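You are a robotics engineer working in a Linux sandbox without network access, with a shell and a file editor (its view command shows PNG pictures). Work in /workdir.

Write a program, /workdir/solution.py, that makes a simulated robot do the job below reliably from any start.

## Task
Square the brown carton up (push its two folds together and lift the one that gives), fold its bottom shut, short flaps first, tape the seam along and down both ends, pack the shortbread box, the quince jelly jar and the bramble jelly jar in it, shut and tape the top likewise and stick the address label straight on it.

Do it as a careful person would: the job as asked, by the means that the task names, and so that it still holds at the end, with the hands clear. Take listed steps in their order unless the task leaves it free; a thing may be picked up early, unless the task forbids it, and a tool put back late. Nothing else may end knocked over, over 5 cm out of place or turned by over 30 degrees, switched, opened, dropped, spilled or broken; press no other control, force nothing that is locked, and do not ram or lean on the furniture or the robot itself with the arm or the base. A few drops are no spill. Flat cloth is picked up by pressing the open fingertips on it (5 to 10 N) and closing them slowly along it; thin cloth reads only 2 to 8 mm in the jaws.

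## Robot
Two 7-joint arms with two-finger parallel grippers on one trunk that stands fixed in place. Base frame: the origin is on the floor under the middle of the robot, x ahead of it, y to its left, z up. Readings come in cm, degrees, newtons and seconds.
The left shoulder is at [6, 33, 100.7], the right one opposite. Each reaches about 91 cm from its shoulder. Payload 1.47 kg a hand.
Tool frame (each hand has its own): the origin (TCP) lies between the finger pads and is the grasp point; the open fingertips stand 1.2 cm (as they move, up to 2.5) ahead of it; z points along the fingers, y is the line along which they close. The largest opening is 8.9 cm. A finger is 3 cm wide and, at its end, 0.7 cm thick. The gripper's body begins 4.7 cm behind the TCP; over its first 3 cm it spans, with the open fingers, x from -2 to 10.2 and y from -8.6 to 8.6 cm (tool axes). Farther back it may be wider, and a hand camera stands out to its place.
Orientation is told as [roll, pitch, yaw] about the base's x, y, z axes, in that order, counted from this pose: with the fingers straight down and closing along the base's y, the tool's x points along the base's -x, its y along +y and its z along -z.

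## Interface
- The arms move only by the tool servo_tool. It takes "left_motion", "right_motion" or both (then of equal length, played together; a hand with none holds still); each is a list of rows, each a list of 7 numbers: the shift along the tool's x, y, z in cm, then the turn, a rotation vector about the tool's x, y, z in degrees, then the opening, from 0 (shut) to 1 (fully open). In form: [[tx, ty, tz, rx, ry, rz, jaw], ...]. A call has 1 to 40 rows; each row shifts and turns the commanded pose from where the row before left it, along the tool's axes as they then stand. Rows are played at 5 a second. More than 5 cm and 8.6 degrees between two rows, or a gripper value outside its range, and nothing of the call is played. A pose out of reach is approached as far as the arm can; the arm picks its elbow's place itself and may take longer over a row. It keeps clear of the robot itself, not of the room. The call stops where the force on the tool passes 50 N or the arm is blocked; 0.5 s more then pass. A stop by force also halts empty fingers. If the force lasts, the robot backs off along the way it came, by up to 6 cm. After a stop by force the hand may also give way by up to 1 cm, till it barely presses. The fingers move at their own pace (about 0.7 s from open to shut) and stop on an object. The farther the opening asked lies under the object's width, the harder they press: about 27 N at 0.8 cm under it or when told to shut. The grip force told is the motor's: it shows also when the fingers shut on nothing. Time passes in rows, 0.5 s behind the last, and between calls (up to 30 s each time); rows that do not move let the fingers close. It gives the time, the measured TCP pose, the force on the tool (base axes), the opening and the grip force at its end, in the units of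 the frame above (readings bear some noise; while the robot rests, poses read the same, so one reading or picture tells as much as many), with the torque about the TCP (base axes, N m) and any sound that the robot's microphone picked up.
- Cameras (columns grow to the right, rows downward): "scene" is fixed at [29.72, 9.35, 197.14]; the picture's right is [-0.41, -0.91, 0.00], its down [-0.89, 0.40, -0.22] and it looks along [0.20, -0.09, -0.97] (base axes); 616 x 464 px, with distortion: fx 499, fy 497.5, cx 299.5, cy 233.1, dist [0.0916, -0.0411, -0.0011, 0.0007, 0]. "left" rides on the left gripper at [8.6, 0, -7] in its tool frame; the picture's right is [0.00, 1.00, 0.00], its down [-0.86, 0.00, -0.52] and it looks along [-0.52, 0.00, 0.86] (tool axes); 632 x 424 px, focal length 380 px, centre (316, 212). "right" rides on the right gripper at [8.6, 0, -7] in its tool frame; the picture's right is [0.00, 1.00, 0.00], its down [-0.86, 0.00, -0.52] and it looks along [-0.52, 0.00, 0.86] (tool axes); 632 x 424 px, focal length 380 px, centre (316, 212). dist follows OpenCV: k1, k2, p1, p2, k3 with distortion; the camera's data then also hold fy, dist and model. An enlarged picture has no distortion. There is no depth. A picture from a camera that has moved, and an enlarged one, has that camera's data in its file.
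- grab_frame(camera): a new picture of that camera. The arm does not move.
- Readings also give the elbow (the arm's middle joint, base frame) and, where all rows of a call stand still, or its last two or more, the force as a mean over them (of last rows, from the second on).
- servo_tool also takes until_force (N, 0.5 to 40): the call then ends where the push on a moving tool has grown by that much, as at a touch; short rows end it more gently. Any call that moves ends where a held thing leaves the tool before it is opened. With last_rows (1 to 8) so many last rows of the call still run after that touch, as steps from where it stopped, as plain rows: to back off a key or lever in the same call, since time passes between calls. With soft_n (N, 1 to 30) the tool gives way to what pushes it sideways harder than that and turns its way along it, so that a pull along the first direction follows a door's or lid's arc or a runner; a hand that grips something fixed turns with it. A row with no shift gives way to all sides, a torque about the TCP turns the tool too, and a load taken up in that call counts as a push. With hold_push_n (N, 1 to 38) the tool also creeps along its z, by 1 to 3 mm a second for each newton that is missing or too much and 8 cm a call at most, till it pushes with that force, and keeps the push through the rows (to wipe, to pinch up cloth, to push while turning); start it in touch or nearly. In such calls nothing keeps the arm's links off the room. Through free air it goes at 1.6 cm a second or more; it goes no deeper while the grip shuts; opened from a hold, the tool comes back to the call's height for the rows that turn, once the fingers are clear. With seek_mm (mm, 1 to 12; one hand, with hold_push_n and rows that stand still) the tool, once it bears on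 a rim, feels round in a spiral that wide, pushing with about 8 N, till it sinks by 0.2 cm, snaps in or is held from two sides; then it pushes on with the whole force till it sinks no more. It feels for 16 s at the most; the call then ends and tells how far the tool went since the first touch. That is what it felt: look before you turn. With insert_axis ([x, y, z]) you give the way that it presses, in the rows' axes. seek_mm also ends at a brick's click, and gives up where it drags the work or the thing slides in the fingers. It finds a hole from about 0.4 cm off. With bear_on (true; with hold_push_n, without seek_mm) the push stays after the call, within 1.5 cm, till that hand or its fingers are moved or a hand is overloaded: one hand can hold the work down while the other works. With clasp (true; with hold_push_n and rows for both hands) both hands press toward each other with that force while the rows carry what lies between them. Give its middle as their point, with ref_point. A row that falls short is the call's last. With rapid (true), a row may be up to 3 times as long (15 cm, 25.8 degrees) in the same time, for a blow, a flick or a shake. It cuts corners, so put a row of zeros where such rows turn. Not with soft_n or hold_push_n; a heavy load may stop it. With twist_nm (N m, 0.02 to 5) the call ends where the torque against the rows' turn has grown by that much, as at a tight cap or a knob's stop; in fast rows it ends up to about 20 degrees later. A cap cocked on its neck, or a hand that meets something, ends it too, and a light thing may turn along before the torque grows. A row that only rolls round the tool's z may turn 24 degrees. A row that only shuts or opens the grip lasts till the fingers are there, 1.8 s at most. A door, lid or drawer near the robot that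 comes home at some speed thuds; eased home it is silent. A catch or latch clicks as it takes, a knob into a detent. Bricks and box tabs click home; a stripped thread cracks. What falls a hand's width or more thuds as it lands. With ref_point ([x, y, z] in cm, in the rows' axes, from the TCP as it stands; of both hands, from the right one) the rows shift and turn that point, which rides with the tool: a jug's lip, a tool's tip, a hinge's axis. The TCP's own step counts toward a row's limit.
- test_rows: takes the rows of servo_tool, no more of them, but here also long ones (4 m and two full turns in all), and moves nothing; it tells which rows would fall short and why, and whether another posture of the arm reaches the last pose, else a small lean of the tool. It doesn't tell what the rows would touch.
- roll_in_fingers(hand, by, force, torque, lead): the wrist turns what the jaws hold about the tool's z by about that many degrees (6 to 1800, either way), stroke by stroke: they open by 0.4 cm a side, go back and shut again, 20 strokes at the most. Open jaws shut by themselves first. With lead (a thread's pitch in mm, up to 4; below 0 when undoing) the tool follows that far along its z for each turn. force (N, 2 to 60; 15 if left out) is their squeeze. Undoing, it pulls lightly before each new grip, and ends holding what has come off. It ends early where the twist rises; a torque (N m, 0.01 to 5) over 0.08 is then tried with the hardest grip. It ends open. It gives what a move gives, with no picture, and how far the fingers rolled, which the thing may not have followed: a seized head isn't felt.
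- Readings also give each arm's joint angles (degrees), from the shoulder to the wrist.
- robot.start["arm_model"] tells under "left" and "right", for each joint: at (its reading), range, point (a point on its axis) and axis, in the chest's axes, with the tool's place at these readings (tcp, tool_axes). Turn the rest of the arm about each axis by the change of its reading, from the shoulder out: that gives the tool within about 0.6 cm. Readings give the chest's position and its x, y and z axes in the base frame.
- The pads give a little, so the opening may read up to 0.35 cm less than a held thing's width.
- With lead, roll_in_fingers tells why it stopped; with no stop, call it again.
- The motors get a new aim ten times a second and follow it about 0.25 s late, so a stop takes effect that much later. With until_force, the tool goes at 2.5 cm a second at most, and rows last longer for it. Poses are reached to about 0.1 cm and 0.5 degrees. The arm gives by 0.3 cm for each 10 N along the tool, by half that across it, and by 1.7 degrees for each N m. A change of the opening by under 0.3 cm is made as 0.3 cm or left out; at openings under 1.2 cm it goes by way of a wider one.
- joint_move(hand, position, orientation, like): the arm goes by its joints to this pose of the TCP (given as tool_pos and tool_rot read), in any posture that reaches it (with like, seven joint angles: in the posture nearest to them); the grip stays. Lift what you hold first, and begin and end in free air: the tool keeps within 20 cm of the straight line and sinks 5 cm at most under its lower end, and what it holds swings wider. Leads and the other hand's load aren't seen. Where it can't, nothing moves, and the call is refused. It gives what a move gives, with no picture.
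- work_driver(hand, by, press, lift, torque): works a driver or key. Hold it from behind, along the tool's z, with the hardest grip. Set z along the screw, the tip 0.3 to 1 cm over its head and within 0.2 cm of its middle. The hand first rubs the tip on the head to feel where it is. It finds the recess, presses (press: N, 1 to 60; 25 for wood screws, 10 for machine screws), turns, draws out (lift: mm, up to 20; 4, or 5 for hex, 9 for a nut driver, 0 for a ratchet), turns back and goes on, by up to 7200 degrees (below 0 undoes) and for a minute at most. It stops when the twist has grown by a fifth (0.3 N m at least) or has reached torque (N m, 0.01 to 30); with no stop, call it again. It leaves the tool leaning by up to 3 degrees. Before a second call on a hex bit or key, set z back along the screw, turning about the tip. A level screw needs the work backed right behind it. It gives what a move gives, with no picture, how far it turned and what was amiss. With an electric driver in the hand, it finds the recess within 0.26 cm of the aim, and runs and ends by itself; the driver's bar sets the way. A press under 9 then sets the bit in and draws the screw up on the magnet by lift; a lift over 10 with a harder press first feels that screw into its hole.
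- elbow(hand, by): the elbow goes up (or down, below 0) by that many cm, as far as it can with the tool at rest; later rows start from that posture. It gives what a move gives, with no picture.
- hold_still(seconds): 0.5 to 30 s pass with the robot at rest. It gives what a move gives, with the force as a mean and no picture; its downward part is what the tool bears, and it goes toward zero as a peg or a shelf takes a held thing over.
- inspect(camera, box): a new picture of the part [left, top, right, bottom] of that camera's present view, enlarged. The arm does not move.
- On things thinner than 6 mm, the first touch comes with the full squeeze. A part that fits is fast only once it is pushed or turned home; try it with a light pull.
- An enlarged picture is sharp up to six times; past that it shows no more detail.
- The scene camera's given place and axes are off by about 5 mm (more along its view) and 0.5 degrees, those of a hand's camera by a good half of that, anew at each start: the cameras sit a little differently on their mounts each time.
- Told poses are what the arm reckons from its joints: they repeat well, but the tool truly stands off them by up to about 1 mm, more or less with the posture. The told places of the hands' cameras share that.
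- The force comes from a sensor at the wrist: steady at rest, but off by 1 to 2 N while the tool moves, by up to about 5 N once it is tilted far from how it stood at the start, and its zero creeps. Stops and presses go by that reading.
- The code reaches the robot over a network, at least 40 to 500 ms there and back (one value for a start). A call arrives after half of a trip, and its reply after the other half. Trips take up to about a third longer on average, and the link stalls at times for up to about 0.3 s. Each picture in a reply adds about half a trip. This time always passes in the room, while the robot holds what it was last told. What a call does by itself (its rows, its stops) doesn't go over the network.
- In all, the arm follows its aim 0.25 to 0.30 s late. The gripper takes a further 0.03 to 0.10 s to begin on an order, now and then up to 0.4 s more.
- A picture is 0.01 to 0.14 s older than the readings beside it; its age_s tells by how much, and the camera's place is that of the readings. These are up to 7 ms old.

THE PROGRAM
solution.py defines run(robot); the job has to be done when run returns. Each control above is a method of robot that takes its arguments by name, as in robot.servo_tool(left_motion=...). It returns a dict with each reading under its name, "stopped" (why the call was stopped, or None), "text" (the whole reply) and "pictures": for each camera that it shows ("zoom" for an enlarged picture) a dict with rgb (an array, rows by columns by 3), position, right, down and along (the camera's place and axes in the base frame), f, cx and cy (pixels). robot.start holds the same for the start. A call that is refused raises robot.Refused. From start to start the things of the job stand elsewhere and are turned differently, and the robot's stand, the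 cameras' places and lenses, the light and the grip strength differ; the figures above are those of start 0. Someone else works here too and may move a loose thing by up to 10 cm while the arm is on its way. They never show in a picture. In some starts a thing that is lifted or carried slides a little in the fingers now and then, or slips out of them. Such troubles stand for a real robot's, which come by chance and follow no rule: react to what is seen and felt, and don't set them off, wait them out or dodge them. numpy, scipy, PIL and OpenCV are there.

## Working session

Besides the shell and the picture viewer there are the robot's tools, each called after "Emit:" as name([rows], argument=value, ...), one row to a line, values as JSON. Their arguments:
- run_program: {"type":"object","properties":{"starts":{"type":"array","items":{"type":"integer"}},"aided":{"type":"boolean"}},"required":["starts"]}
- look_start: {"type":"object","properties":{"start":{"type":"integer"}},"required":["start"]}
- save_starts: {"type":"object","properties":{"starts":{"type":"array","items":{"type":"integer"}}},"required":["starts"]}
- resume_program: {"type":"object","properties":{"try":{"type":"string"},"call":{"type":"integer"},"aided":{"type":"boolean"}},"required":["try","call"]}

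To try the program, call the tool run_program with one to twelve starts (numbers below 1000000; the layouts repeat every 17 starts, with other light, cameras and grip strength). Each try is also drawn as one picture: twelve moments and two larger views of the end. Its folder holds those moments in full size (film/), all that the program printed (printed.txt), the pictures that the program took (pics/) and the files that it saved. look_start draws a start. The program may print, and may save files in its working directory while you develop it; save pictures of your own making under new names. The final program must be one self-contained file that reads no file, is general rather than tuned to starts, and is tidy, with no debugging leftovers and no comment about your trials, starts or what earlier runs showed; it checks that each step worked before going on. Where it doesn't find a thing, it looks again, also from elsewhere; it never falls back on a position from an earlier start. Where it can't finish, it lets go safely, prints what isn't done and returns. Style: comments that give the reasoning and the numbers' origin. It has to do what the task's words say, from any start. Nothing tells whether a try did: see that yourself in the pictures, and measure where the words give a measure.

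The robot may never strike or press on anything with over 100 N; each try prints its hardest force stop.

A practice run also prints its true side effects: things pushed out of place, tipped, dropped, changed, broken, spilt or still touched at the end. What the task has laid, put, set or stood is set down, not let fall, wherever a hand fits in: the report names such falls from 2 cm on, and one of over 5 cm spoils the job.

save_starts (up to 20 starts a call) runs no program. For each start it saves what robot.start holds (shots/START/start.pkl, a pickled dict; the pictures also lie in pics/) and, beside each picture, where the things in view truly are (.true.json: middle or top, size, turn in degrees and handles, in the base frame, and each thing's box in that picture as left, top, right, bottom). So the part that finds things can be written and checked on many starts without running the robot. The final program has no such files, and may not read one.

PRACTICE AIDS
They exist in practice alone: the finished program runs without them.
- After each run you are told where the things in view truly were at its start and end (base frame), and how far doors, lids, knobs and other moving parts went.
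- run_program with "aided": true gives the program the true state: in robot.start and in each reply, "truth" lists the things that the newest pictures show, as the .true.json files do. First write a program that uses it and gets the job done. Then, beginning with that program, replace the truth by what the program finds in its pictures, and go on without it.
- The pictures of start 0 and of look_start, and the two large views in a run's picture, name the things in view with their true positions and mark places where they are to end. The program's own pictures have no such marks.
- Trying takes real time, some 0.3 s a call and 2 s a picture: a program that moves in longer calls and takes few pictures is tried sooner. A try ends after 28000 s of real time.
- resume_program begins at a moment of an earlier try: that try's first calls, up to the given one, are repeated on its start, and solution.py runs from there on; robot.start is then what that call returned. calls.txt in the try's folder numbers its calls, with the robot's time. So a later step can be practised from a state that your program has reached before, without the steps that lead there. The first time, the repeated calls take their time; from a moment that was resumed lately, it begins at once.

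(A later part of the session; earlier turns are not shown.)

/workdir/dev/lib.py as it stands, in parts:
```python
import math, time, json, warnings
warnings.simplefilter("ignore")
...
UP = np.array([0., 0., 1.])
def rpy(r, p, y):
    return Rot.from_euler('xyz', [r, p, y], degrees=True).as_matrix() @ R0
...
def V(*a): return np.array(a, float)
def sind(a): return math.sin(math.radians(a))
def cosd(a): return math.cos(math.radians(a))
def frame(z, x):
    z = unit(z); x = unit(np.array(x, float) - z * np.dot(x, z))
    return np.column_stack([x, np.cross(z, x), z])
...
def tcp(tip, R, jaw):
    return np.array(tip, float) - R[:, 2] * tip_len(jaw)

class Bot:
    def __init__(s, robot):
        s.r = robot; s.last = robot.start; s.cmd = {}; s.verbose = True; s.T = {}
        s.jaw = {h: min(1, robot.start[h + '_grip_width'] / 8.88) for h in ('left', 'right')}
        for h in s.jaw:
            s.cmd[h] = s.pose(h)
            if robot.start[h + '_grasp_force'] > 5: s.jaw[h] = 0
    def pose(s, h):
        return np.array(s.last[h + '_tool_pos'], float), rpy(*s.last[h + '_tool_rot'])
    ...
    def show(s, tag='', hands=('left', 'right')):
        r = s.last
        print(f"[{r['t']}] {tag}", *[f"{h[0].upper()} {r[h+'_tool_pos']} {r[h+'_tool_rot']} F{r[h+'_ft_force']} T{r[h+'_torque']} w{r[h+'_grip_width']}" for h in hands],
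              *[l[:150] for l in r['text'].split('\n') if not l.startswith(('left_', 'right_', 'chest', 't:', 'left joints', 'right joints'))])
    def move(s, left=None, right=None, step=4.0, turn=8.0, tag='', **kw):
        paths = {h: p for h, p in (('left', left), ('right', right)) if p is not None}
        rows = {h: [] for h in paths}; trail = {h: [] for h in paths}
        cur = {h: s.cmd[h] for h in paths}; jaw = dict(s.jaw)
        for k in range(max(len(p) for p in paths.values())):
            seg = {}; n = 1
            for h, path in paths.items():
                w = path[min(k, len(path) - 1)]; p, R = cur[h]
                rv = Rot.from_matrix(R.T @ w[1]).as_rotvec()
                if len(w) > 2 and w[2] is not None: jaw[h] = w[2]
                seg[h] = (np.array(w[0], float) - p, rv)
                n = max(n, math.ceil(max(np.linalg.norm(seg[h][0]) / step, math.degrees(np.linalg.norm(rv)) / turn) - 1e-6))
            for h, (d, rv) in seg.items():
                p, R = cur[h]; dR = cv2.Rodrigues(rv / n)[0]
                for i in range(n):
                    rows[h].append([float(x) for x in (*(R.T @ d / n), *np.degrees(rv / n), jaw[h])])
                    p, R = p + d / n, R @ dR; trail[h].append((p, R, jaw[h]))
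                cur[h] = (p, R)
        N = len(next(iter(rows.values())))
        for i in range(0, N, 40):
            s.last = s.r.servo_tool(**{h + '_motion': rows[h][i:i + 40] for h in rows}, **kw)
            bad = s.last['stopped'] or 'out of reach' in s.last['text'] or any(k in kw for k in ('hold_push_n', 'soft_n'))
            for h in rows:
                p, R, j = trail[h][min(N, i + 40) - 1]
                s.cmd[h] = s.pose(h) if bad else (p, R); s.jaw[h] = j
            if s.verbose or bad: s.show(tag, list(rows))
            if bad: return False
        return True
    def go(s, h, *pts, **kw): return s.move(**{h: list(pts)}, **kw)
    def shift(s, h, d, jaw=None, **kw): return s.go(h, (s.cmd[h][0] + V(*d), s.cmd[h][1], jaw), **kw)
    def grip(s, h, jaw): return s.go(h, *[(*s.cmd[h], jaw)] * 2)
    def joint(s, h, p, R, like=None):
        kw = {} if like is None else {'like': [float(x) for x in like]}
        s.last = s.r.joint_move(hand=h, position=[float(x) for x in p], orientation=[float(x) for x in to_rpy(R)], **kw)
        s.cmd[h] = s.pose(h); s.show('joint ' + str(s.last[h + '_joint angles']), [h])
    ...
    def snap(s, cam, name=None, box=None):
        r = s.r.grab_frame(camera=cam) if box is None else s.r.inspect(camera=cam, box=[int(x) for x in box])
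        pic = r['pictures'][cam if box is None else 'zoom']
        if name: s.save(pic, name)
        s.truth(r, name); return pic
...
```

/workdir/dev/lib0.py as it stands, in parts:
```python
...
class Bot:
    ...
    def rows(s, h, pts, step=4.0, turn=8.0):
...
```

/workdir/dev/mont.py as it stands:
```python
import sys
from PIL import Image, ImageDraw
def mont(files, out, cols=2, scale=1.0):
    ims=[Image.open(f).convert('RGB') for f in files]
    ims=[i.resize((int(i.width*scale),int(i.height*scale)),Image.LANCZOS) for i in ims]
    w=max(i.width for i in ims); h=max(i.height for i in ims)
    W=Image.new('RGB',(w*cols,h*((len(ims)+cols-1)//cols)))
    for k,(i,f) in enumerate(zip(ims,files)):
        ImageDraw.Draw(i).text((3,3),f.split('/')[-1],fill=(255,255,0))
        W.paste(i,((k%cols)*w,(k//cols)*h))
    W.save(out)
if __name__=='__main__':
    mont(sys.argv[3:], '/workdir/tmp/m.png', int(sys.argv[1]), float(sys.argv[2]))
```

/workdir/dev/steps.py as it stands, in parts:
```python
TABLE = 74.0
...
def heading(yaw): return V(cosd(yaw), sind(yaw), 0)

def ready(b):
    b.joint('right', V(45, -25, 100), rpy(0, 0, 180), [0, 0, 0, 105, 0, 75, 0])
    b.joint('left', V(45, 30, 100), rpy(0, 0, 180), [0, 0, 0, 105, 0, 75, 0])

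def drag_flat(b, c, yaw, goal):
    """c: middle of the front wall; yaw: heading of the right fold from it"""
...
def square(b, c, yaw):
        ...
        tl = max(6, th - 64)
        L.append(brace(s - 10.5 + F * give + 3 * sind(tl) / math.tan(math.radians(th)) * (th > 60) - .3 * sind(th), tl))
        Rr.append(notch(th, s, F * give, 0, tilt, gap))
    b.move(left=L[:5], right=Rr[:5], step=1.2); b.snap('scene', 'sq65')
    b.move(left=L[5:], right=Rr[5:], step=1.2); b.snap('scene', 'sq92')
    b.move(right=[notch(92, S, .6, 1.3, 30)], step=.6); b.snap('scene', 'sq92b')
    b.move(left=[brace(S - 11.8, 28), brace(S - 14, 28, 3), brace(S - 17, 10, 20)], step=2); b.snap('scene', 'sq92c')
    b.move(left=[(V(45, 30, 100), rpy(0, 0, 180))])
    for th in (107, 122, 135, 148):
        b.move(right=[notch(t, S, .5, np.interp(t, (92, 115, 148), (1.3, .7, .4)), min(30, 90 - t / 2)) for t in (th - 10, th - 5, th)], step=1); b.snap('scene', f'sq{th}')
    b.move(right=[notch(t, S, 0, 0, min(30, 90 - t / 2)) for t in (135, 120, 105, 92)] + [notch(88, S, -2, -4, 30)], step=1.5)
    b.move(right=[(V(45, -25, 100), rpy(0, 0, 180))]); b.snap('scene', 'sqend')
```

Emit:
run_program(starts=[17], aided=true)

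```text
start 17: the program ran to its end; ended at 55 s after 32 calls; force stops 0; side effects: none; picture: runs/023_start17/film.png
truly, at the start (base frame, cm): brown carton middle [69.4, 10.8, 74.2], turned -93.0 degrees; shortbread box middle [64.6, 41.2, 76.2], turned -163.0 degrees; brown carton inside top [65.5, 11.0, 80.3], turned -93.0 degrees; quince jelly jar middle [55.6, 31.9, 77.0], turned -65.0 degrees; bramble jelly jar middle [71.6, 27.9, 77.0], turned -4.0 degrees; address label middle [62.9, -43.2, 81.5], turned -75.0 degrees; brown carton right bottom flap middle [61.4, -5.4, 74.4], turned to -0.0 degrees (shut 90.0, open 0.0); brown carton back bottom flap middle [61.3, -0.9, 75.0], turned to 0.0 degrees (shut 90.0, open 0.0); brown carton left bottom flap middle [62.4, 15.6, 74.8], turned to 0.0 degrees (shut 90.0, open 0.0); brown carton front bottom flap middle [61.8, 11.1, 74.2], turned to 0.0 degrees (shut 90.0, open 0.0); brown carton back wall middle [68.9, -1.2, 75.0], turned to 178.0 degrees (shut 90.0, open 0.0); brown carton left wall middle [69.6, 15.3, 74.8], turned to 2.0 degrees (shut 90.0, open 0.0); red tape gun middle [71.9, -23.8, 76.9], turned 5.0 degrees; brown carton back top flap middle [76.5, -1.5, 75.0], turned to 0.0 degrees (shut 90.0, open 0.0); brown carton left top flap middle [76.9, 15.0, 74.8], turned to 0.0 degrees (shut 90.0, open 0.0)
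truly, at the end (base frame, cm): brown carton middle [60.1, -3.8, 74.2], turned -95.0 degrees; shortbread box middle [64.6, 41.2, 76.2], turned -163.0 degrees; quince jelly jar middle [55.6, 31.9, 77.0], turned -65.0 degrees; bramble jelly jar middle [71.6, 27.9, 77.0], turned -4.0 degrees; address label middle [62.9, -43.2, 81.5], turned -75.0 degrees; brown carton right bottom flap middle [52.0, -14.0, 80.3], turned to -0.0 degrees (shut 90.0, open 0.0); brown carton back bottom flap middle [52.5, -3.5, 86.5], turned to 0.0 degrees (shut 90.0, open 0.0); brown carton back wall middle [60.1, -4.1, 86.5], turned to 91.8 degrees (shut 90.0, open 0.0); brown carton right top flap middle [66.4, -15.2, 80.3], turned to -0.0 degrees (shut 90.0, open 0.0); brown carton left bottom flap middle [53.8, 7.3, 80.4], turned to -0.0 degrees (shut 90.0, open 0.0); brown carton back top flap middle [67.7, -4.8, 86.5], turned to 0.0 degrees (shut 90.0, open 0.0); brown carton left wall middle [61.0, 6.7, 80.4], turned to 88.2 degrees (shut 90.0, open 0.0); brown carton front bottom flap middle [52.5, -3.1, 74.2], turned to 0.2 degrees (shut 90.0, open 0.0); label stand middle [65.5, -42.5, 77.7], turned -75.0 degrees; red tape gun middle [71.9, -23.8, 76.9], turned 5.0 degrees; brown carton left top flap middle [68.2, 6.1, 80.4], turned to -0.0 degrees (shut 90.0, open 0.0)
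truly, parts that move: brown carton right bottom flap turns from 90 (shut) to 0 (open) degrees: -0 at the start, -0 to -0 on the way, -0 at the end; brown carton back bottom flap turns from 90 (shut) to 0 (open) degrees: 0 at the start, 0 to 0 on the way, 0 at the end; brown carton left bottom flap turns from 90 (shut) to 0 (open) degrees: 0 at the start, 0 to 0 on the way, -0 at the end; brown carton front bottom flap turns from 90 (shut) to 0 (open) degrees: 0 at the start, 0 to 0.2 on the way, 0.2 at the end; brown carton back wall turns from 90 (shut) to 0 (open) degrees: 178 at the start, 45 to 178 on the way, 91.8 at the end; brown carton left wall turns from 90 (shut) to 0 (open) degrees: 2 at the start, 2 to 135.1 on the way, 88.2 at the end; brown carton back top flap turns from 90 (shut) to 0 (open) degrees: 0 at the start, 0 to 0 on the way, 0 at the end; brown carton left top flap turns from 90 (shut) to 0 (open) degrees: 0 at the start, 0 to 0 on the way, -0 at the end
, 9.1, 0.4]) {'bbf': 0.0, 'btf': 0.0, 'bw': 86.9, 'fbf': 0.1, 'ftf': 0.1, 'lbf': 0.0, 'ltf': 0.0, 'lw': 93.1, 'rbf': -0.0, 'rtf': -0.0}
[36.3]  R [62.02, -13.58, 87.84] [-30.7, 0.5, -179.0] F[-4.0, -6.4, 17.8] T[0.27, 0.12, 0.07] w3.67
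   TRUTH sq92b ([61.7, -4.0, 74.6], -89.0, 3, [21.0, 9.1, 0.4]) {'bbf': 0.0, 'btf': 0.0, 'bw': 83.3, 'fbf': 0.2, 'ftf': 0.1, 'lbf': 0.0, 'ltf': 0.0, 'lw': 96.7, 'rbf': -0.0, 'rtf': -0.0}
[40.0]  L [61.21, 15.06, 96.58] [0.0, -9.8, -89.0] F[0.0, -0.4, 0.0] T[0.06, -0.01, -0.01] w4.49
   TRUTH sq92c ([61.8, -3.9, 74.2], -89.0, 0, [21.0, 9.1, 0.4]) {'bbf': 0.0, 'btf': 0.0, 'bw': 83.3, 'fbf': 0.2, 'ftf': 0.1, 'lbf': 0.0, 'lw': 96.8, 'rbf': -0.0, 'rtf': -0.0}
[43.6]  L [44.98, 29.98, 100.12] [-0.1, 0.0, -180.0] F[0.1, -0.1, 0.3] T[0.03, 0.02, 0.0] w4.49
[44.9]  R [61.87, -10.58, 87.0] [-30.5, 0.4, -179.1] F[2.3, 0.8, 5.8] T[0.06, -0.01, -0.04] w3.59
   TRUTH sq107 ([61.7, -3.9, 74.2], -89.0, 0, [21.0, 9.1, 0.4]) {'bbf': 0.0, 'btf': 0.0, 'bw': 68.7, 'fbf': 0.2, 'ftf': 0.1, 'lw': 111.3, 'rbf': -0.0, 'rtf': -0.0, 'rw': 111.3}
[46.5]  R [61.63, -8.26, 85.6] [-29.3, 0.2, -178.9] F[-0.6, 0.2, 2.0] T[0.01, -0.03, -0.02] w3.47 stopped in row 3 (right hand): the held thing left the tool; the commanded pose is now the measured one
   TRUTH sq122 ([61.6, -3.8, 74.2], -89.0, 0, [21.0, 9.1, 0.4]) {'bbf': 0.0, 'btf': 0.0, 'bw': 54.0, 'fbf': 0.2, 'ftf': 0.1, 'lbf': 0.0, 'lw': 126.0, 'rbf': -0.0, 'rtf': -0.0, 'rw': 126.0}
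[48.5]  R [61.73, -6.3, 84.66] [-22.6, 0.3, -179.1] F[0.3, -1.5, 5.9] T[0.11, -0.01, 0.03] w3.47
   TRUTH sq135 ([61.8, -3.5, 74.2], -89.0, 0, [21.0, 9.1, 0.4]) {'bbf': 0.0, 'btf': 0.0, 'bw': 45.0, 'fbf': 0.2, 'ftf': 0.1, 'lbf': 0.0, 'lw': 135.0, 'rbf': -0.0, 'rtf': -0.0, 'rw': 135.0}
[50.4]  R [62.21, -4.74, 84.68] [-16.7, 0.9, -179.2] F[-7.0, -9.6, 29.8] T[0.06, 0.45, -0.07] w4.1
   TRUTH sq148 ([62.3, -2.6, 74.2], -89.0, 0, [21.0, 9.1, 0.4]) {'bbf': 0.0, 'btf': 0.0, 'bw': 45.0, 'fbf': 0.2, 'ftf': 0.1, 'lbf': 0.0, 'lw': 135.1, 'rbf': -0.0, 'rtf': -0.0, 'rw': 135.1}
[52.5]  R [61.63, -7.21, 85.07] [-24.1, 0.0, -179.1] F[-0.6, -0.4, 0.9] T[-0.01, -0.06, -0.02] w3.59 stopped in row 4 (right hand): the held thing left the tool; the commanded pose is now the measured one
[54.8]  R [44.98, -25.04, 100.0] [-0.2, 0.1, 180.0] F[-0.5, 0.2, -0.1] T[-0.05, -0.08, -0.01] w3.59
   TRUTH sqend ([60.1, -3.8, 74.2], -95.0, 0, [21.0, 9.1, 0.4]) {'bbf': 0.0, 'btf': 0.0, 'bw': 91.8, 'fbf': 0.2, 'lbf': -0.0, 'lw': 88.2, 'rbf': -0.0, 'rtf': -0.0}
```

```bash
cd /workdir; R=runs/023_start17; sed -n 9,19p $R/printed.txt | cut -c1-230; cat $R/calls.txt | awk '{printf "%s:%s ", $1, $4}'
```

```text
[23.4]  L [61.15, 19.4, 76.41] [-0.2, -6.3, -88.9] F[0.2, -0.6, 1.8] T[0.1, -0.04, -0.01] w4.49 R [61.8, -14.81, 77.43] [-13.0, -0.1, -179.1] F[-0.4, 0.1, 0.2] T[-0.01, -0.08, -0.02] w6.01
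[26.1]  L [61.45, 18.2, 76.48] [-0.4, -4.5, -87.9] F[-2.5, 26.9, 6.2] T[0.51, 0.1, -0.3] w4.52 R [62.12, -13.55, 77.23] [-10.9, 0.2, -179.8] F[-0.2, -26.1, 0.4] T[-0.66, -0.05, 0.36] w6.51
[28.4]  L [61.47, 18.23, 76.47] [-0.4, -4.6, -88.0] F[-2.0, 27.3, 5.6] T[0.49, 0.1, -0.35] w4.52 R [62.26, -12.82, 81.0] [-11.0, 0.2, -179.6] F[-1.0, -24.5, 6.4] T[-0.75, 0.08, 0.35] w6.51
   TRUTH sq16 ([61.8, 5.9, 74.2], -88.0, 0, [21.0, 9.1, 0.4]) {'bbf': 0.0, 'btf': 0.0, 'bw': 159.5, 'fbf': 0.1, 'ftf': 0.0, 'lbf': 0.0, 'ltf': 0.0, 'lw': 20.5, 'rbf': -0.0}
[31.6]  L [61.41, 11.72, 76.36] [0.0, -5.2, -88.2] F[-0.9, 10.5, 2.8] T[0.19, 0.02, 0.09] w4.52 R [62.11, -14.85, 87.45] [-27.2, 0.5, -179.3] F[-0.2, -5.6, 8.8] T[-0.04, 0.09, 0.05] w4.33
   TRUTH sq65 ([61.8, -0.8, 74.2], -88.0, 0, [21.0, 9.1, 0.4]) {'bbf': 0.0, 'btf': 0.0, 'bw': 105.9, 'fbf': 0.1, 'ftf': 0.1, 'lbf': 0.0, 'ltf': 0.0, 'lw': 74.1, 'rbf': -0.0, 'rtf': -0.0}
[34.3]  L [61.45, 9.11, 76.64] [-0.1, -23.1, -88.7] F[0.7, 0.3, 0.3] T[0.1, -0.01, 0.01] w4.52 R [61.96, -14.72, 88.27] [-29.5, 0.1, -178.9] F[-0.1, -0.7, 0.3] T[-0.04, -0.01, 0.02] w3.55 stopped in row 5 (right hand): the held th
   TRUTH sq92 ([61.7, -4.0, 74.7], -89.0, 3, [21.0, 9.1, 0.4]) {'bbf': 0.0, 'btf': 0.0, 'bw': 86.9, 'fbf': 0.1, 'ftf': 0.1, 'lbf': 0.0, 'ltf': 0.0, 'lw': 93.1, 'rbf': -0.0, 'rtf': -0.0}
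[36.3]  R [62.02, -13.58, 87.84] [-30.7, 0.5, -179.0] F[-4.0, -6.4, 17.8] T[0.27, 0.12, 0.07] w3.67
   TRUTH sq92b ([61.7, -4.0, 74.6], -89.0, 3, [21.0, 9.1, 0.4]) {'bbf': 0.0, 'btf': 0.0, 'bw': 83.3, 'fbf': 0.2, 'ftf': 0.1, 'lbf': 0.0, 'ltf': 0.0, 'lw': 96.7, 'rbf': -0.0, 'rtf': -0.0}
[40.0]  L [61.21, 15.06, 96.58] [0.0, -9.8, -89.0] F[0.0, -0.4, 0.0] T[0.06, -0.01, -0.01] w4.49
1:joint_move 2:joint_move 3:grab_frame 4:servo_tool 5:servo_tool 6:servo_tool 7:servo_tool 8:grab_frame 9:servo_tool 10:servo_tool 11:servo_tool 12:grab_frame 13:servo_tool 14:grab_frame 15:servo_tool 16:grab_frame 17:servo_tool 18:grab_frame 19:servo_tool 20:grab_frame 21:servo_tool 22:servo_tool 23:grab_frame 24:servo_tool 25:grab_frame 26:servo_tool 27:grab_frame 28:servo_tool 29:grab_frame 30:servo_tool 31:servo_tool 32:grab_frame 
```

```bash
cd /workdir
python3 - <<'EOF'
s=open('dev/lib.py').read()
a=s.index("        N = len(next(iter(rows.values())))"); z=s.index("    def go(s, h")
s=s[:a]+'''        N = len(next(iter(rows.values())))
        for i in range(0, N, 40):
            s.last = s.r.servo_tool(**{h + '_motion': rows[h][i:i + 40] for h in rows}, **kw)
            bad = s.last['stopped'] or 'out of reach' in s.last['text'] or any(k in kw for k in ('hold_push_n', 'soft_n'))
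            for h in rows:
                p, R, j = trail[h][min(N, i + 40) - 1]
                s.cmd[h] = s.pose(h) if bad else (p, R); s.jaw[h] = j
            if s.verbose or bad: s.show(tag, list(rows))
            if 'left the tool' in s.last['text'] and not s.holding:
                k = min(N - 1, i + int(re.search(r'in row (\\d+)', s.last['text']).group(1)) - 1)
                return s.move(**{h: trail[h][k:] for h in rows}, step=step * 1.2, turn=turn * 1.05, **kw)
            if bad: return False
        return True
'''+s[z:]
s=s.replace("import math, time, json, warnings","import math, time, json, warnings, re").replace("s.verbose = True; s.T = {}","s.verbose = True; s.T = {}; s.holding = False")
s=s.replace("""w{r[h+'_grip_width']}" for h in hands],""","""w{r[h+'_grip_width']} j{[round(q) for q in r[h+'_joint angles']] if s.joints else ''}" for h in hands],""").replace("s.holding = False","s.holding = False; s.joints = False",1)
open('dev/lib.py','w').write(s)
s=open('dev/steps.py').read()
s=s.replace("for th in (107, 122, 135, 148):","for th in (107, 122, 137):").replace("for t in (135, 120, 105, 92)]","for t in (128, 117, 105, 92)]")
s+='''
def quarter_turn(b, c, yaw, goal, ahead, below, behind=1.5, squeeze=.9):
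    """clasp the short walls and turn the near face up. c: the table point under the walls' middle;
    ahead, below: how far the carton reaches from there, away from the robot and down"""
    def hands(m, yaw, pitch, gap):
        e = heading(yaw); far = np.cross(UP, e); out = []
        for o in (-e, e):
            d = -UP * cosd(pitch) + far * sind(pitch); R = frame(d * cosd(15) - o * sind(15), o)
            out.append((tcp(m + o * (10.85 + gap) + R[:, 0] * 1.5, R, 0), R, 0))
        return out
    def play(states, **kw):
        H = [hands(*s) for s in states]; return b.move(left=[h[0] for h in H], right=[h[1] for h in H], **kw)
    far = np.cross(UP, heading(yaw)); m = c + UP * below - far * behind; A = ahead + behind
    play([(m + UP * 14 - far * 3, yaw, 45, 4), (m + UP * 8, yaw, 85, 2), (m, yaw, 85, 1.5)])
    play([(m, yaw, 85, -squeeze)], step=.8); b.snap('scene', 'qt0')
    path = []
    for k in np.linspace(0, 1, 7):
        a = 90 * k; path.append((V(*(m + (goal - m) * k)[:2], TABLE + below * cosd(a) + A * sind(a) + 1.2), yaw + (-90 - yaw) * k, 85 - a, -squeeze))
    end = V(*goal[:2], TABLE + A - .1)
    play(path + [(end, -90, -5, -squeeze)], step=1.5); b.snap('scene', 'qt1')
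    play([(end, -90, -5, 1)], step=.7)
    play([(end, -90, 0, 3), (end + UP * 14, -90, 0, 5)]); b.snap('scene', 'qt2')
'''
open('dev/steps.py','w').write(s)
EOF
cat > dev/e15.py <<'EOF'
def flat(b):
    b.snap('scene'); t = b.T['brown carton']; return V(*t['centre'][:2], TABLE), t['yaw']
def run(robot):
    b = Bot(robot); b.verbose = False; ready(b)
    drag_flat(b, *flat(b), V(61, 6, TABLE))
    square(b, *flat(b)); b.verbose = True; b.joints = True
    quarter_turn(b, *flat(b), V(62, 2, TABLE), 10.65, 6.35)
    print(b.T)
EOF
dev/mk steps.py e15.py
```

```text
(no output)
```

Emit:
run_program(starts=[17], aided=true)

```text
start 17: the program ran to its end; ended at 71 s after 41 calls; force stops 0; side effects: none; picture: runs/024_start17/film.png
truly, at the start (base frame, cm): brown carton middle [69.4, 10.8, 74.2], turned -93.0 degrees; shortbread box middle [64.6, 41.2, 76.2], turned -163.0 degrees; brown carton inside top [65.5, 11.0, 80.3], turned -93.0 degrees; quince jelly jar middle [55.6, 31.9, 77.0], turned -65.0 degrees; bramble jelly jar middle [71.6, 27.9, 77.0], turned -4.0 degrees; address label middle [62.9, -43.2, 81.5], turned -75.0 degrees; brown carton right bottom flap middle [61.4, -5.4, 74.4], turned to -0.0 degrees (shut 90.0, open 0.0); brown carton back bottom flap middle [61.3, -0.9, 75.0], turned to 0.0 degrees (shut 90.0, open 0.0); brown carton left bottom flap middle [62.4, 15.6, 74.8], turned to 0.0 degrees (shut 90.0, open 0.0); brown carton front bottom flap middle [61.8, 11.1, 74.2], turned to 0.0 degrees (shut 90.0, open 0.0); brown carton back wall middle [68.9, -1.2, 75.0], turned to 178.0 degrees (shut 90.0, open 0.0); brown carton left wall middle [69.6, 15.3, 74.8], turned to 2.0 degrees (shut 90.0, open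 0.0); red tape gun middle [71.9, -23.8, 76.9], turned 5.0 degrees; brown carton back top flap middle [76.5, -1.5, 75.0], turned to 0.0 degrees (shut 90.0, open 0.0); brown carton left top flap middle [76.9, 15.0, 74.8], turned to 0.0 degrees (shut 90.0, open 0.0)
truly, at the end (base frame, cm): brown carton middle [56.3, 2.4, 84.6], turned -90.0 degrees; shortbread box middle [64.6, 41.2, 76.2], turned -163.0 degrees; brown carton inside top [62.5, 2.4, 88.6], turned -90.0 degrees; quince jelly jar middle [55.6, 31.9, 77.0], turned -65.0 degrees; bramble jelly jar middle [71.6, 27.9, 77.0], turned -4.0 degrees; brown carton right bottom flap middle [62.4, -8.9, 91.9], turned to -0.0 degrees (shut 90.0, open 0.0); brown carton left wall middle [62.5, 12.5, 84.6], turned to 83.8 degrees (shut 90.0, open 0.0); brown carton right wall middle [62.5, -8.9, 84.6], turned to 83.8 degrees (shut 90.0, open 0.0); brown carton left bottom flap middle [62.5, 12.5, 91.9], turned to 0.0 degrees (shut 90.0, open 0.0); brown carton left top flap middle [62.5, 12.5, 77.4], turned to 0.0 degrees (shut 90.0, open 0.0); brown carton right top flap middle [62.4, -8.9, 77.4], turned to -0.0 degrees (shut 90.0, open 0.0); brown carton back bottom flap middle [68.6, 1.1, 92.3], turned to 0.0 degrees (shut 90.0, open 0.0); brown carton front bottom flap middle [56.3, 2.4, 92.3], turned to 0.1 degrees (shut 90.0, open 0.0); brown carton back wall middle [68.6, 1.1, 84.6], turned to 96.2 degrees (shut 90.0, open 0.0); brown carton back top flap middle [68.6, 1.1, 77.0], turned to 0.0 degrees (shut 90.0, open 0.0); brown carton front top flap middle [56.3, 2.4, 77.0], turned to 0.4 degrees (shut 90.0, open 0.0)
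truly, parts that move: brown carton right bottom flap turns from 90 (shut) to 0 (open) degrees: -0 at the start, -0 to -0 on the way, -0 at the end; brown carton back bottom flap turns from 90 (shut) to 0 (open) degrees: 0 at the start, 0 to 0 on the way, 0 at the end; brown carton left bottom flap turns from 90 (shut) to 0 (open) degrees: 0 at the start, 0 to 0 on the way, 0 at the end; brown carton front bottom flap turns from 90 (shut) to 0 (open) degrees: 0 at the start, 0 to 0.1 on the way, 0.1 at the end; brown carton back wall turns from 90 (shut) to 0 (open) degrees: 178 at the start, 45 to 178 on the way, 96.2 at the end; brown carton left wall turns from 90 (shut) to 0 (open) degrees: 2 at the start, 2 to 135 on the way, 83.8 at the end; brown carton back top flap turns from 90 (shut) to 0 (open) degrees: 0 at the start, 0 to 0 on the way, 0 at the end; brown carton left top flap turns from 90 (shut) to 0 (open) degrees: 0 at the start, 0 to 0 on the way, 0 at the end
[65.5, -42.5, 77.7], 'size': [11.0, 10.0, 7.5], 'yaw': -75.0, 'tilt': 0, 'foot_top_z': [74.0, 81.5]}, 'front bottom flap': {'name': 'brown carton front bottom flap', 'centre': [56.3, 2.4, 92.3], 'handles': [[56.3, 5.8, 94.5]], 'moves': 'turns', 'axis': [0.0, 1.0, 0.0], 'pivot': [56.3, 2.4, 89.2], 'now': 0.1, 'shut_open': [90.0, 0.0]}, 'right bottom flap': {'name': 'brown carton right bottom flap', 'centre': [62.4, -8.9, 91.9], 'handles': [[60.6, -8.7, 94.1]], 'moves': 'turns', 'axis': [-0.99, 0.11, 0.0], 'pivot': [62.4, -8.9, 88.8], 'now': -0.0, 'shut_open': [90.0, 0.0]}, 'red tape gun': {'name': 'red tape gun', 'centre': [71.9, -23.8, 76.9], 'size': [30.7, 12.5, 5.8], 'yaw': 5.0, 'tilt': 0, 'foot_top_z': [74.0, 79.8], 'handles': [[62.7, -26.3, 76.9]]}, 'left wall': {'name': 'brown carton left wall',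 'centre': [62.5, 12.5, 84.6], 'moves': 'turns', 'axis': [0.0, 0.0, 1.0], 'pivot': [68.4, 11.6, 84.6], 'now': 83.8, 'shut_open': [90.0, 0.0]}, 'back bottom flap': {'name': 'brown carton back bottom flap', 'centre': [68.6, 1.1, 92.3], 'handles': [[68.6, -2.3, 94.5]], 'moves': 'turns', 'axis': [0.0, -1.0, 0.0], 'pivot': [68.6, 1.1, 89.2], 'now': 0.0, 'shut_open': [90.0, 0.0]}, 'back wall': {'name': 'brown carton back wall', 'centre': [68.6, 1.1, 84.6], 'moves': 'turns', 'axis': [0.0, 0.0, 1.0], 'pivot': [68.4, -9.4, 84.6], 'now': 96.2, 'shut_open': [90.0, 0.0]}, 'left top flap': {'name': 'brown carton left top flap', 'centre': [62.5, 12.5, 77.4], 'handles': [[62.5, 12.5, 75.2]], 'moves': 'turns', 'axis': [-0.99, 0.11, 0.0], 'pivot': [62.5, 12.5, 80.5], 'now': 0.0, 'shut_open': [90.0, 0.0]}, 'back top flap': {'name': 'brown carton back top flap', 'centre': [68.6, 1.1, 77.0], 'handles': [[68.6, 1.1, 74.8]], 'moves': 'turns', 'axis': [0.0, 1.0, 0.0], 'pivot': [68.6, 1.1, 80.1], 'now': 0.0, 'shut_open': [90.0, 0.0]}, 'front top flap': {'name': 'brown carton front top flap', 'centre': [69.7, -3.1, 74.2], 'handles': [[71.9, -3.0, 74.2]], 'moves': 'turns', 'axis': [0.03, -1.0, 0.0], 'pivot': [66.6, -3.2, 74.2], 'now': 0.1, 'shut_open': [90.0, 0.0]}, 'right top flap': {'name': 'brown carton right top flap', 'centre': [62.4, -8.9, 77.4], 'handles': [[62.4, -8.9, 75.2]], 'moves': 'turns', 'axis': [0.99, -0.11, 0.0], 'pivot': [62.4, -8.9, 80.5], 'now': -0.0, 'shut_open': [90.0, 0.0]}, 'right wall': {'name': 'brown carton right wall', 'centre': [62.5, -8.9, 84.6], 'moves': 'turns', 'axis': [0.0, 0.0, 1.0], 'pivot': [56.5, -8.1, 84.6], 'now': 83.8, 'shut_open': [90.0, 0.0]}}
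```

```bash
cd /workdir; R=runs/024_start17; grep -v "^{" $R/printed.txt | tail -17 | cut -c1-300;  python3 dev/mont.py 3 .7 $R/qt0.png $R/qt1.png $R/qt2.png
```

```text
   TRUTH sq92 ([61.9, -4.2, 74.8], -88.0, 4, [21.0, 9.1, 0.4]) {'bbf': 0.0, 'btf': 0.0, 'bw': 80.0, 'fbf': 0.1, 'ftf': 0.1, 'lbf': 0.0, 'ltf': 0.0, 'lw': 100.0, 'rbf': -0.0, 'rtf': -0.0}
   TRUTH sq92b ([61.9, -4.2, 74.8], -88.0, 4, [21.0, 9.1, 0.4]) {'bbf': 0.0, 'btf': 0.0, 'bw': 78.7, 'fbf': 0.1, 'ftf': 0.1, 'lbf': 0.0, 'ltf': 0.0, 'lw': 101.3, 'rbf': -0.0, 'rtf': -0.0}
   TRUTH sq92c ([62.0, -4.2, 74.2], -88.0, 0, [21.0, 9.1, 0.4]) {'bbf': 0.0, 'btf': 0.0, 'bw': 80.5, 'fbf': 0.1, 'ftf': 0.1, 'lbf': 0.0, 'lw': 99.5, 'rbf': -0.0, 'rtf': -0.0}
   TRUTH sq107 ([62.0, -4.2, 74.2], -88.0, 0, [21.0, 9.1, 0.4]) {'bbf': 0.0, 'btf': 0.0, 'bw': 66.8, 'fbf': 0.1, 'ftf': 0.1, 'lw': 113.2, 'rbf': -0.0, 'rtf': -0.0, 'rw': 113.2}
[47.3]  R [61.99, -8.26, 85.45] [-29.0, 0.1, -177.8] F[-0.9, 0.5, 1.7] T[-0.01, 0.01, 0.0] w3.47 j stopped in row 3 (right hand): the held thing left the tool; the commanded pose is now the measured one
   TRUTH sq122 ([61.9, -4.0, 74.2], -88.0, 0, [21.0, 9.1, 0.4]) {'bbf': 0.0, 'btf': 0.0, 'bw': 53.8, 'fbf': 0.1, 'ftf': 0.1, 'lbf': 0.0, 'lw': 126.2, 'rbf': -0.0, 'rtf': -0.0, 'rw': 126.2}
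   TRUTH sq137 ([62.1, -3.3, 74.2], -88.0, 0, [21.0, 9.1, 0.4]) {'bbf': 0.0, 'btf': 0.0, 'bw': 45.0, 'fbf': 0.1, 'ftf': 0.1, 'lbf': 0.0, 'lw': 135.0, 'rbf': -0.0, 'rtf': -0.0, 'rw': 135.0}
   TRUTH sqend ([61.8, -3.8, 74.2], -88.0, 0, [21.0, 9.1, 0.4]) {'bbf': 0.0, 'btf': 0.0, 'bw': 95.7, 'fbf': 0.1, 'lbf': 0.0, 'lw': 84.3, 'rbf': -0.0, 'rtf': -0.0}
   TRUTH None ([61.8, -3.8, 74.2], -88.0, 0, [21.0, 9.1, 0.4]) {'bbf': 0.0, 'btf': 0.0, 'bw': 95.7, 'fbf': 0.1, 'lbf': 0.0, 'lw': 84.3, 'rbf': -0.0, 'rtf': -0.0}
[62.4]  L [57.84, 10.49, 80.58] [85.4, -1.5, -103.0] F[1.0, -0.7, -2.9] T[-0.21, -0.44, 0.08] w0.0 j[16, 64, 16, 124, 10, -95, 78] R [58.8, -18.33, 80.5] [-85.2, -1.2, 106.8] F[0.1, -0.1, -0.1] T[0.01, -0.02, 0.05] w0.0 j[144, -84, -131, 133, -25, -84, 34]
[63.7]  L [58.06, 8.93, 80.58] [85.4, -1.0, -101.9] F[-0.4, 11.9, -0.8] T[-0.16, -0.45, 0.33] w0.0 j[17, 65, 18, 122, 14, -94, 77] R [58.93, -16.8, 80.53] [-85.3, -1.0, 105.6] F[0.0, -11.9, 0.4] T[0.03, -0.01, -0.3] w0.0 j[145, -88, -128, 131, -23, -85, 29]
   TRUTH qt0 ([62.0, -3.3, 74.2], -88.0, 0, [21.0, 9.1, 0.4]) {'bbf': 0.0, 'bw': 95.7, 'fbf': 0.1, 'lbf': 0.0, 'ltf': 0.0, 'lw': 84.3, 'rbf': -0.0, 'rtf': -0.0, 'rw': 84.3}
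[67.8]  L [61.95, 14.33, 89.83] [2.5, -14.4, -90.0] F[-0.5, 8.4, -0.9] T[0.26, -0.06, -0.02] w0.0 j[35, 24, -25, 100, 29, 55, 87] R [61.72, -11.48, 90.2] [-7.3, -14.4, 91.7] F[0.0, -9.0, 0.2] T[-0.19, -0.03, -0.06] w0.0 j[175, -74, -91, 48, 108, -85, -47] right hand out of reach, approached as far a
   TRUTH qt1 ([56.0, 1.8, 85.6], -89.0, 82, [21.0, 9.1, 0.4]) {'bbf': 0.0, 'btf': 0.0, 'bw': 95.7, 'fbf': 0.1, 'lbf': 0.0, 'ltf': 0.0, 'lw': 84.3, 'rbf': -0.0, 'rtf': -0.0, 'rw': 84.3}
[69.4]  L [61.86, 14.48, 89.44] [0.4, -14.7, -89.7] F[-0.1, 6.0, -0.4] T[0.23, 0.0, -0.05] w0.0 j[34, 26, -24, 99, 30, 57, 87] R [61.59, -11.34, 90.23] [-7.4, -14.6, 91.8] F[0.3, -6.4, -0.2] T[-0.17, 0.02, -0.03] w0.0 j[175, -76, -87, 48, 104, -86, -46] right hand out of reach, approached as far as 
[71.1]  L [62.02, 17.31, 88.1] [0.2, -15.5, -90.3] F[-0.4, -0.4, -0.1] T[0.05, -0.06, -0.01] w0.0 j[31, 26, -24, 100, 31, 57, 82] R [61.45, -11.27, 89.97] [-6.4, -15.0, 92.0] F[-0.2, 0.4, 0.0] T[-0.07, -0.04, -0.01] w0.0 j[176, -77, -87, 47, 105, -87, -48] right hand out of reach, approached as far 
   TRUTH qt2 ([56.3, 2.4, 84.6], -90.0, 90, [21.0, 9.1, 0.4]) {'bbf': 0.0, 'btf': 0.0, 'bw': 96.2, 'fbf': 0.1, 'lbf': 0.0, 'ltf': 0.0, 'lw': 83.8, 'rbf': -0.0, 'rtf': -0.0, 'rw': 83.8}
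```

View /workdir/tmp/m.png

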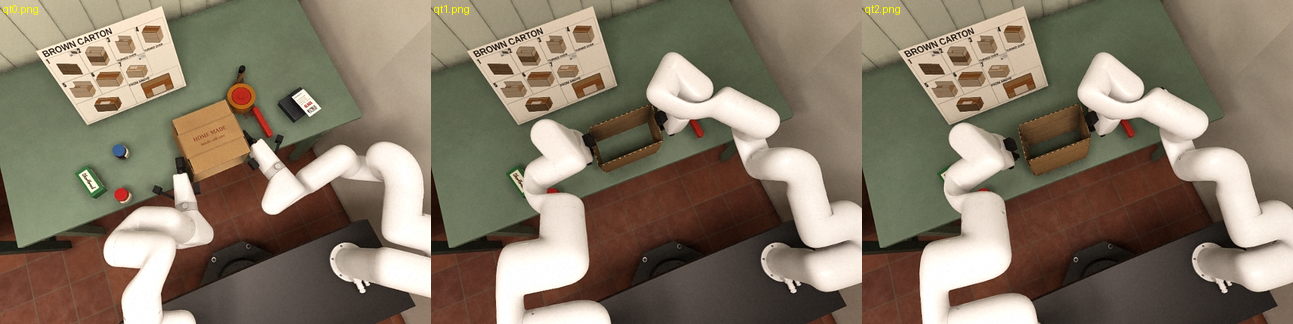

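```bash
cd /workdir; cat >> dev/steps.py <<'EOF'

def on_flap(hinge, o, a, r, R, jaw=0, extra=0):
    """hand pose whose fingertips lie on the outside of a flap folded in by a degrees, r from its hinge"""
    n = o * cosd(a) + UP * sind(a); d = UP * cosd(a) - o * sind(a)
    off = .35 + 1.5 * abs(R[:, 0] @ n) + (.6 + jaw * 4.44) * abs(R[:, 1] @ n) + extra
    return tcp(hinge + d * r + n * off, R, jaw), R, jaw
EOF
cat > dev/e16.py <<'EOF'
def run(robot):
    b = Bot(robot); b.joints = True
    b.move(left=[(b.cmd['left'][0] + V(0, 4, 14), b.cmd['left'][1])], right=[(b.cmd['right'][0] + V(-3, -4, 0), b.cmd['right'][1])])
    b.joint('right', V(55, -22, 102), rpy(0, 0, 90), [10, 10, 0, 105, 0, 75, -80])
    c = V(62.45, 1.75, 88.8); e = -Y
    Rs = [frame(-UP * cosd(15) - o * sind(15), o) for o in (-e, e)]
    def both(As, extra=0, **kw):
        P = [[on_flap(c + o * 10.5, o, a, 4.3, R, 0, extra) for a in As] for o, R in zip((-e, e), Rs)]
        b.move(left=P[0], right=P[1], **kw)
    both([0], 2.5); b.joints = False
    for a in (15, 30, 45, 60, 75, 90, 105, 120, 135, 145):
        both([a - 7, a], step=1); b.snap('scene')
    b.snap('scene', 'sf0')
    both([125, 105, 90], step=1); both([90], 12); b.snap('scene', 'sf1')
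EOF
dev/mk steps.py e16.py
```

```text
(no output)
```

Emit:
resume_program(try="024_start17", call=40, aided=true)

```text
start 17: the program ran to its end; ended at 102 s after 27 calls; force stops 0; side effects: none; picture: runs/025_start17/film.png
truly, at the start (base frame, cm): brown carton middle [69.4, 10.8, 74.2], turned -93.0 degrees; shortbread box middle [64.6, 41.2, 76.2], turned -163.0 degrees; brown carton inside top [65.5, 11.0, 80.3], turned -93.0 degrees; quince jelly jar middle [55.6, 31.9, 77.0], turned -65.0 degrees; bramble jelly jar middle [71.6, 27.9, 77.0], turned -4.0 degrees; address label middle [62.9, -43.2, 81.5], turned -75.0 degrees; brown carton right bottom flap middle [61.4, -5.4, 74.4], turned to -0.0 degrees (shut 90.0, open 0.0); brown carton back bottom flap middle [61.3, -0.9, 75.0], turned to 0.0 degrees (shut 90.0, open 0.0); brown carton left bottom flap middle [62.4, 15.6, 74.8], turned to 0.0 degrees (shut 90.0, open 0.0); brown carton front bottom flap middle [61.8, 11.1, 74.2], turned to 0.0 degrees (shut 90.0, open 0.0); brown carton back wall middle [68.9, -1.2, 75.0], turned to 178.0 degrees (shut 90.0, open 0.0); brown carton left wall middle [69.6, 15.3, 74.8], turned to 2.0 degrees (shut 90.0, open 0.0); red tape gun middle [71.9, -23.8, 76.9], turned 5.0 degrees; brown carton back top flap middle [76.5, -1.5, 75.0], turned to 0.0 degrees (shut 90.0, open 0.0); brown carton left top flap middle [76.9, 15.0, 74.8], turned to 0.0 degrees (shut 90.0, open 0.0)
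truly, at the end (base frame, cm): brown carton middle [56.2, 3.0, 84.6], turned -90.0 degrees; shortbread box middle [64.6, 41.2, 76.2], turned -163.0 degrees; brown carton inside top [62.4, 3.0, 88.6], turned -90.0 degrees; quince jelly jar middle [55.6, 31.9, 77.0], turned -65.0 degrees; bramble jelly jar middle [71.6, 27.9, 77.0], turned -4.0 degrees; address label middle [62.9, -43.2, 81.5], turned -75.0 degrees; brown carton left bottom flap middle [62.3, 10.6, 90.1], turned to 66.3 degrees (shut 90.0, open 0.0); brown carton front bottom flap middle [56.2, 3.0, 92.3], turned to 0.1 degrees (shut 90.0, open 0.0); brown carton back bottom flap middle [68.6, 2.3, 92.3], turned to 0.0 degrees (shut 90.0, open 0.0); brown carton right bottom flap middle [62.5, -5.0, 89.0], turned to 86.5 degrees (shut 90.0, open 0.0); brown carton right wall middle [62.4, -8.0, 84.6], turned to 86.8 degrees (shut 90.0, open 0.0); brown carton left wall middle [62.5, 13.4, 84.6], turned to 86.8 degrees (shut 90.0, open 0.0); brown carton back wall middle [68.6, 2.3, 84.6], turned to 93.2 degrees (shut 90.0, open 0.0); brown carton left top flap middle [62.5, 13.4, 77.4], turned to 0.0 degrees (shut 90.0, open 0.0); brown carton front top flap middle [56.3, 3.0, 77.0], turned to 0.7 degrees (shut 90.0, open 0.0); brown carton back top flap middle [68.6, 2.3, 77.0], turned to 0.2 degrees (shut 90.0, open 0.0)
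truly, parts that move: brown carton right bottom flap turns from 90 (shut) to 0 (open) degrees: -0 at the start, -0 to 155.6 on the way, 86.5 at the end; brown carton back bottom flap turns from 90 (shut) to 0 (open) degrees: 0 at the start, 0 to 0 on the way, 0 at the end; brown carton left bottom flap turns from 90 (shut) to 0 (open) degrees: 0 at the start, 0 to 123.2 on the way, 66.3 at the end; brown carton front bottom flap turns from 90 (shut) to 0 (open) degrees: 0 at the start, 0 to 0.1 on the way, 0.1 at the end; brown carton back wall turns from 90 (shut) to 0 (open) degrees: 178 at the start, 45 to 178 on the way, 93.2 at the end; brown carton left wall turns from 90 (shut) to 0 (open) degrees: 2 at the start, 2 to 135 on the way, 86.8 at the end; brown carton back top flap turns from 90 (shut) to 0 (open) degrees: 0 at the start, 0 to 0.3 on the way, 0.2 at the end; brown carton left top flap turns from 90 (shut) to 0 (open) degrees: 0 at the start, 0 to 0 on the way, 0 at the end
.0, -90.0] F[0.2, 1.4, 3.0] T[0.08, -0.07, -0.01] w0.0 j R [62.49, -4.99, 92.2] [-0.1, -15.2, 89.9] F[-0.3, 0.5, 4.2] T[0.05, -0.01, 0.0] w0.0 j
   TRUTH None ([56.3, 3.6, 84.6], -90.0, 90, [21.0, 9.1, 0.4]) {'bbf': 0.0, 'btf': 0.1, 'bw': 93.1, 'fbf': 0.1, 'ftf': 0.6, 'lbf': 84.3, 'ltf': 0.0, 'lw': 86.9, 'rbf': 74.4}
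[93.3]  L [62.45, 8.59, 91.38] [0.1, -15.0, -90.0] F[0.0, 0.8, 3.1] T[0.16, 0.01, -0.03] w0.0 j R [62.48, -4.89, 91.77] [-0.4, -15.0, 90.0] F[0.7, 0.5, 9.6] T[-0.1, -0.03, -0.02] w0.0 j
   TRUTH None ([56.3, 3.6, 84.6], -90.0, 90, [21.0, 9.1, 0.4]) {'bbf': 0.0, 'btf': 0.0, 'bw': 93.1, 'fbf': 0.1, 'ftf': 0.6, 'lbf': 93.2, 'ltf': 0.0, 'lw': 86.9, 'rbf': 87.6}
[94.7]  L [62.42, 8.54, 90.48] [0.0, -15.1, -90.0] F[-0.2, 0.1, 2.9] T[0.14, 0.02, -0.03] w0.0 j R [62.52, -4.86, 90.82] [-0.4, -15.0, 90.0] F[0.9, 0.0, 8.2] T[-0.02, -0.12, -0.01] w0.0 j
   TRUTH None ([56.3, 3.6, 84.6], -90.0, 90, [21.0, 9.1, 0.4]) {'bbf': 0.0, 'btf': 0.2, 'bw': 93.1, 'fbf': 0.1, 'ftf': 0.4, 'lbf': 104.0, 'ltf': 0.0, 'lw': 86.9, 'rbf': 118.8}
[96.1]  L [62.45, 8.7, 89.55] [0.1, -15.2, -90.1] F[0.1, -0.9, 2.9] T[0.12, -0.05, -0.02] w0.0 j R [62.41, -4.9, 89.63] [-0.2, -15.1, 90.1] F[0.3, 2.1, 5.4] T[0.02, -0.05, -0.01] w0.0 j
   TRUTH None ([56.3, 3.6, 84.6], -90.0, 90, [21.0, 9.1, 0.4]) {'bbf': 0.0, 'btf': 0.1, 'bw': 93.1, 'fbf': 0.1, 'ftf': 0.5, 'lbf': 114.7, 'ltf': 0.0, 'lw': 86.9, 'rbf': 143.4}
[97.5]  L [62.42, 8.97, 88.85] [0.0, -15.2, -90.1] F[0.2, -1.1, 2.8] T[0.11, -0.01, -0.02] w0.0 j R [62.39, -5.15, 88.95] [-0.1, -15.1, 90.1] F[0.2, 2.8, 3.7] T[0.02, -0.04, -0.01] w0.0 j
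   TRUTH None ([56.3, 3.6, 84.6], -90.0, 90, [21.0, 9.1, 0.4]) {'bbf': 0.0, 'btf': 0.1, 'bw': 93.2, 'fbf': 0.1, 'ftf': 0.5, 'lbf': 123.2, 'ltf': 0.0, 'lw': 86.8, 'rbf': 155.5}
   TRUTH sf0 ([56.3, 3.6, 84.6], -90.0, 90, [21.0, 9.1, 0.4]) {'bbf': 0.0, 'btf': 0.1, 'bw': 93.2, 'fbf': 0.1, 'ftf': 0.5, 'lbf': 123.2, 'ltf': 0.0, 'lw': 86.8, 'rbf': 155.6}
[100.0]  L [62.45, 8.71, 91.97] [0.0, -15.1, -90.0] F[0.2, -1.5, 1.0] T[0.13, 0.01, -0.03] w0.0 j R [62.42, -5.11, 91.88] [0.1, -14.9, 89.8] F[-0.2, 0.3, 0.2] T[-0.07, -0.04, -0.02] w0.0 j
[102.2]  L [62.42, 8.62, 103.88] [-0.1, -15.1, -90.0] F[-0.3, -0.4, 0.0] T[0.06, -0.02, -0.02] w0.0 j R [62.47, -5.06, 103.91] [0.1, -14.9, 89.8] F[-0.3, 0.2, 0.1] T[-0.04, -0.04, -0.02] w0.0 j
   TRUTH sf1 ([56.2, 3.0, 84.6], -90.0, 90, [21.0, 9.1, 0.4]) {'bbf': 0.0, 'btf': 0.2, 'bw': 93.2, 'fbf': 0.1, 'ftf': 0.7, 'lbf': 66.3, 'ltf': 0.0, 'lw': 86.8, 'rbf': 86.5}
```

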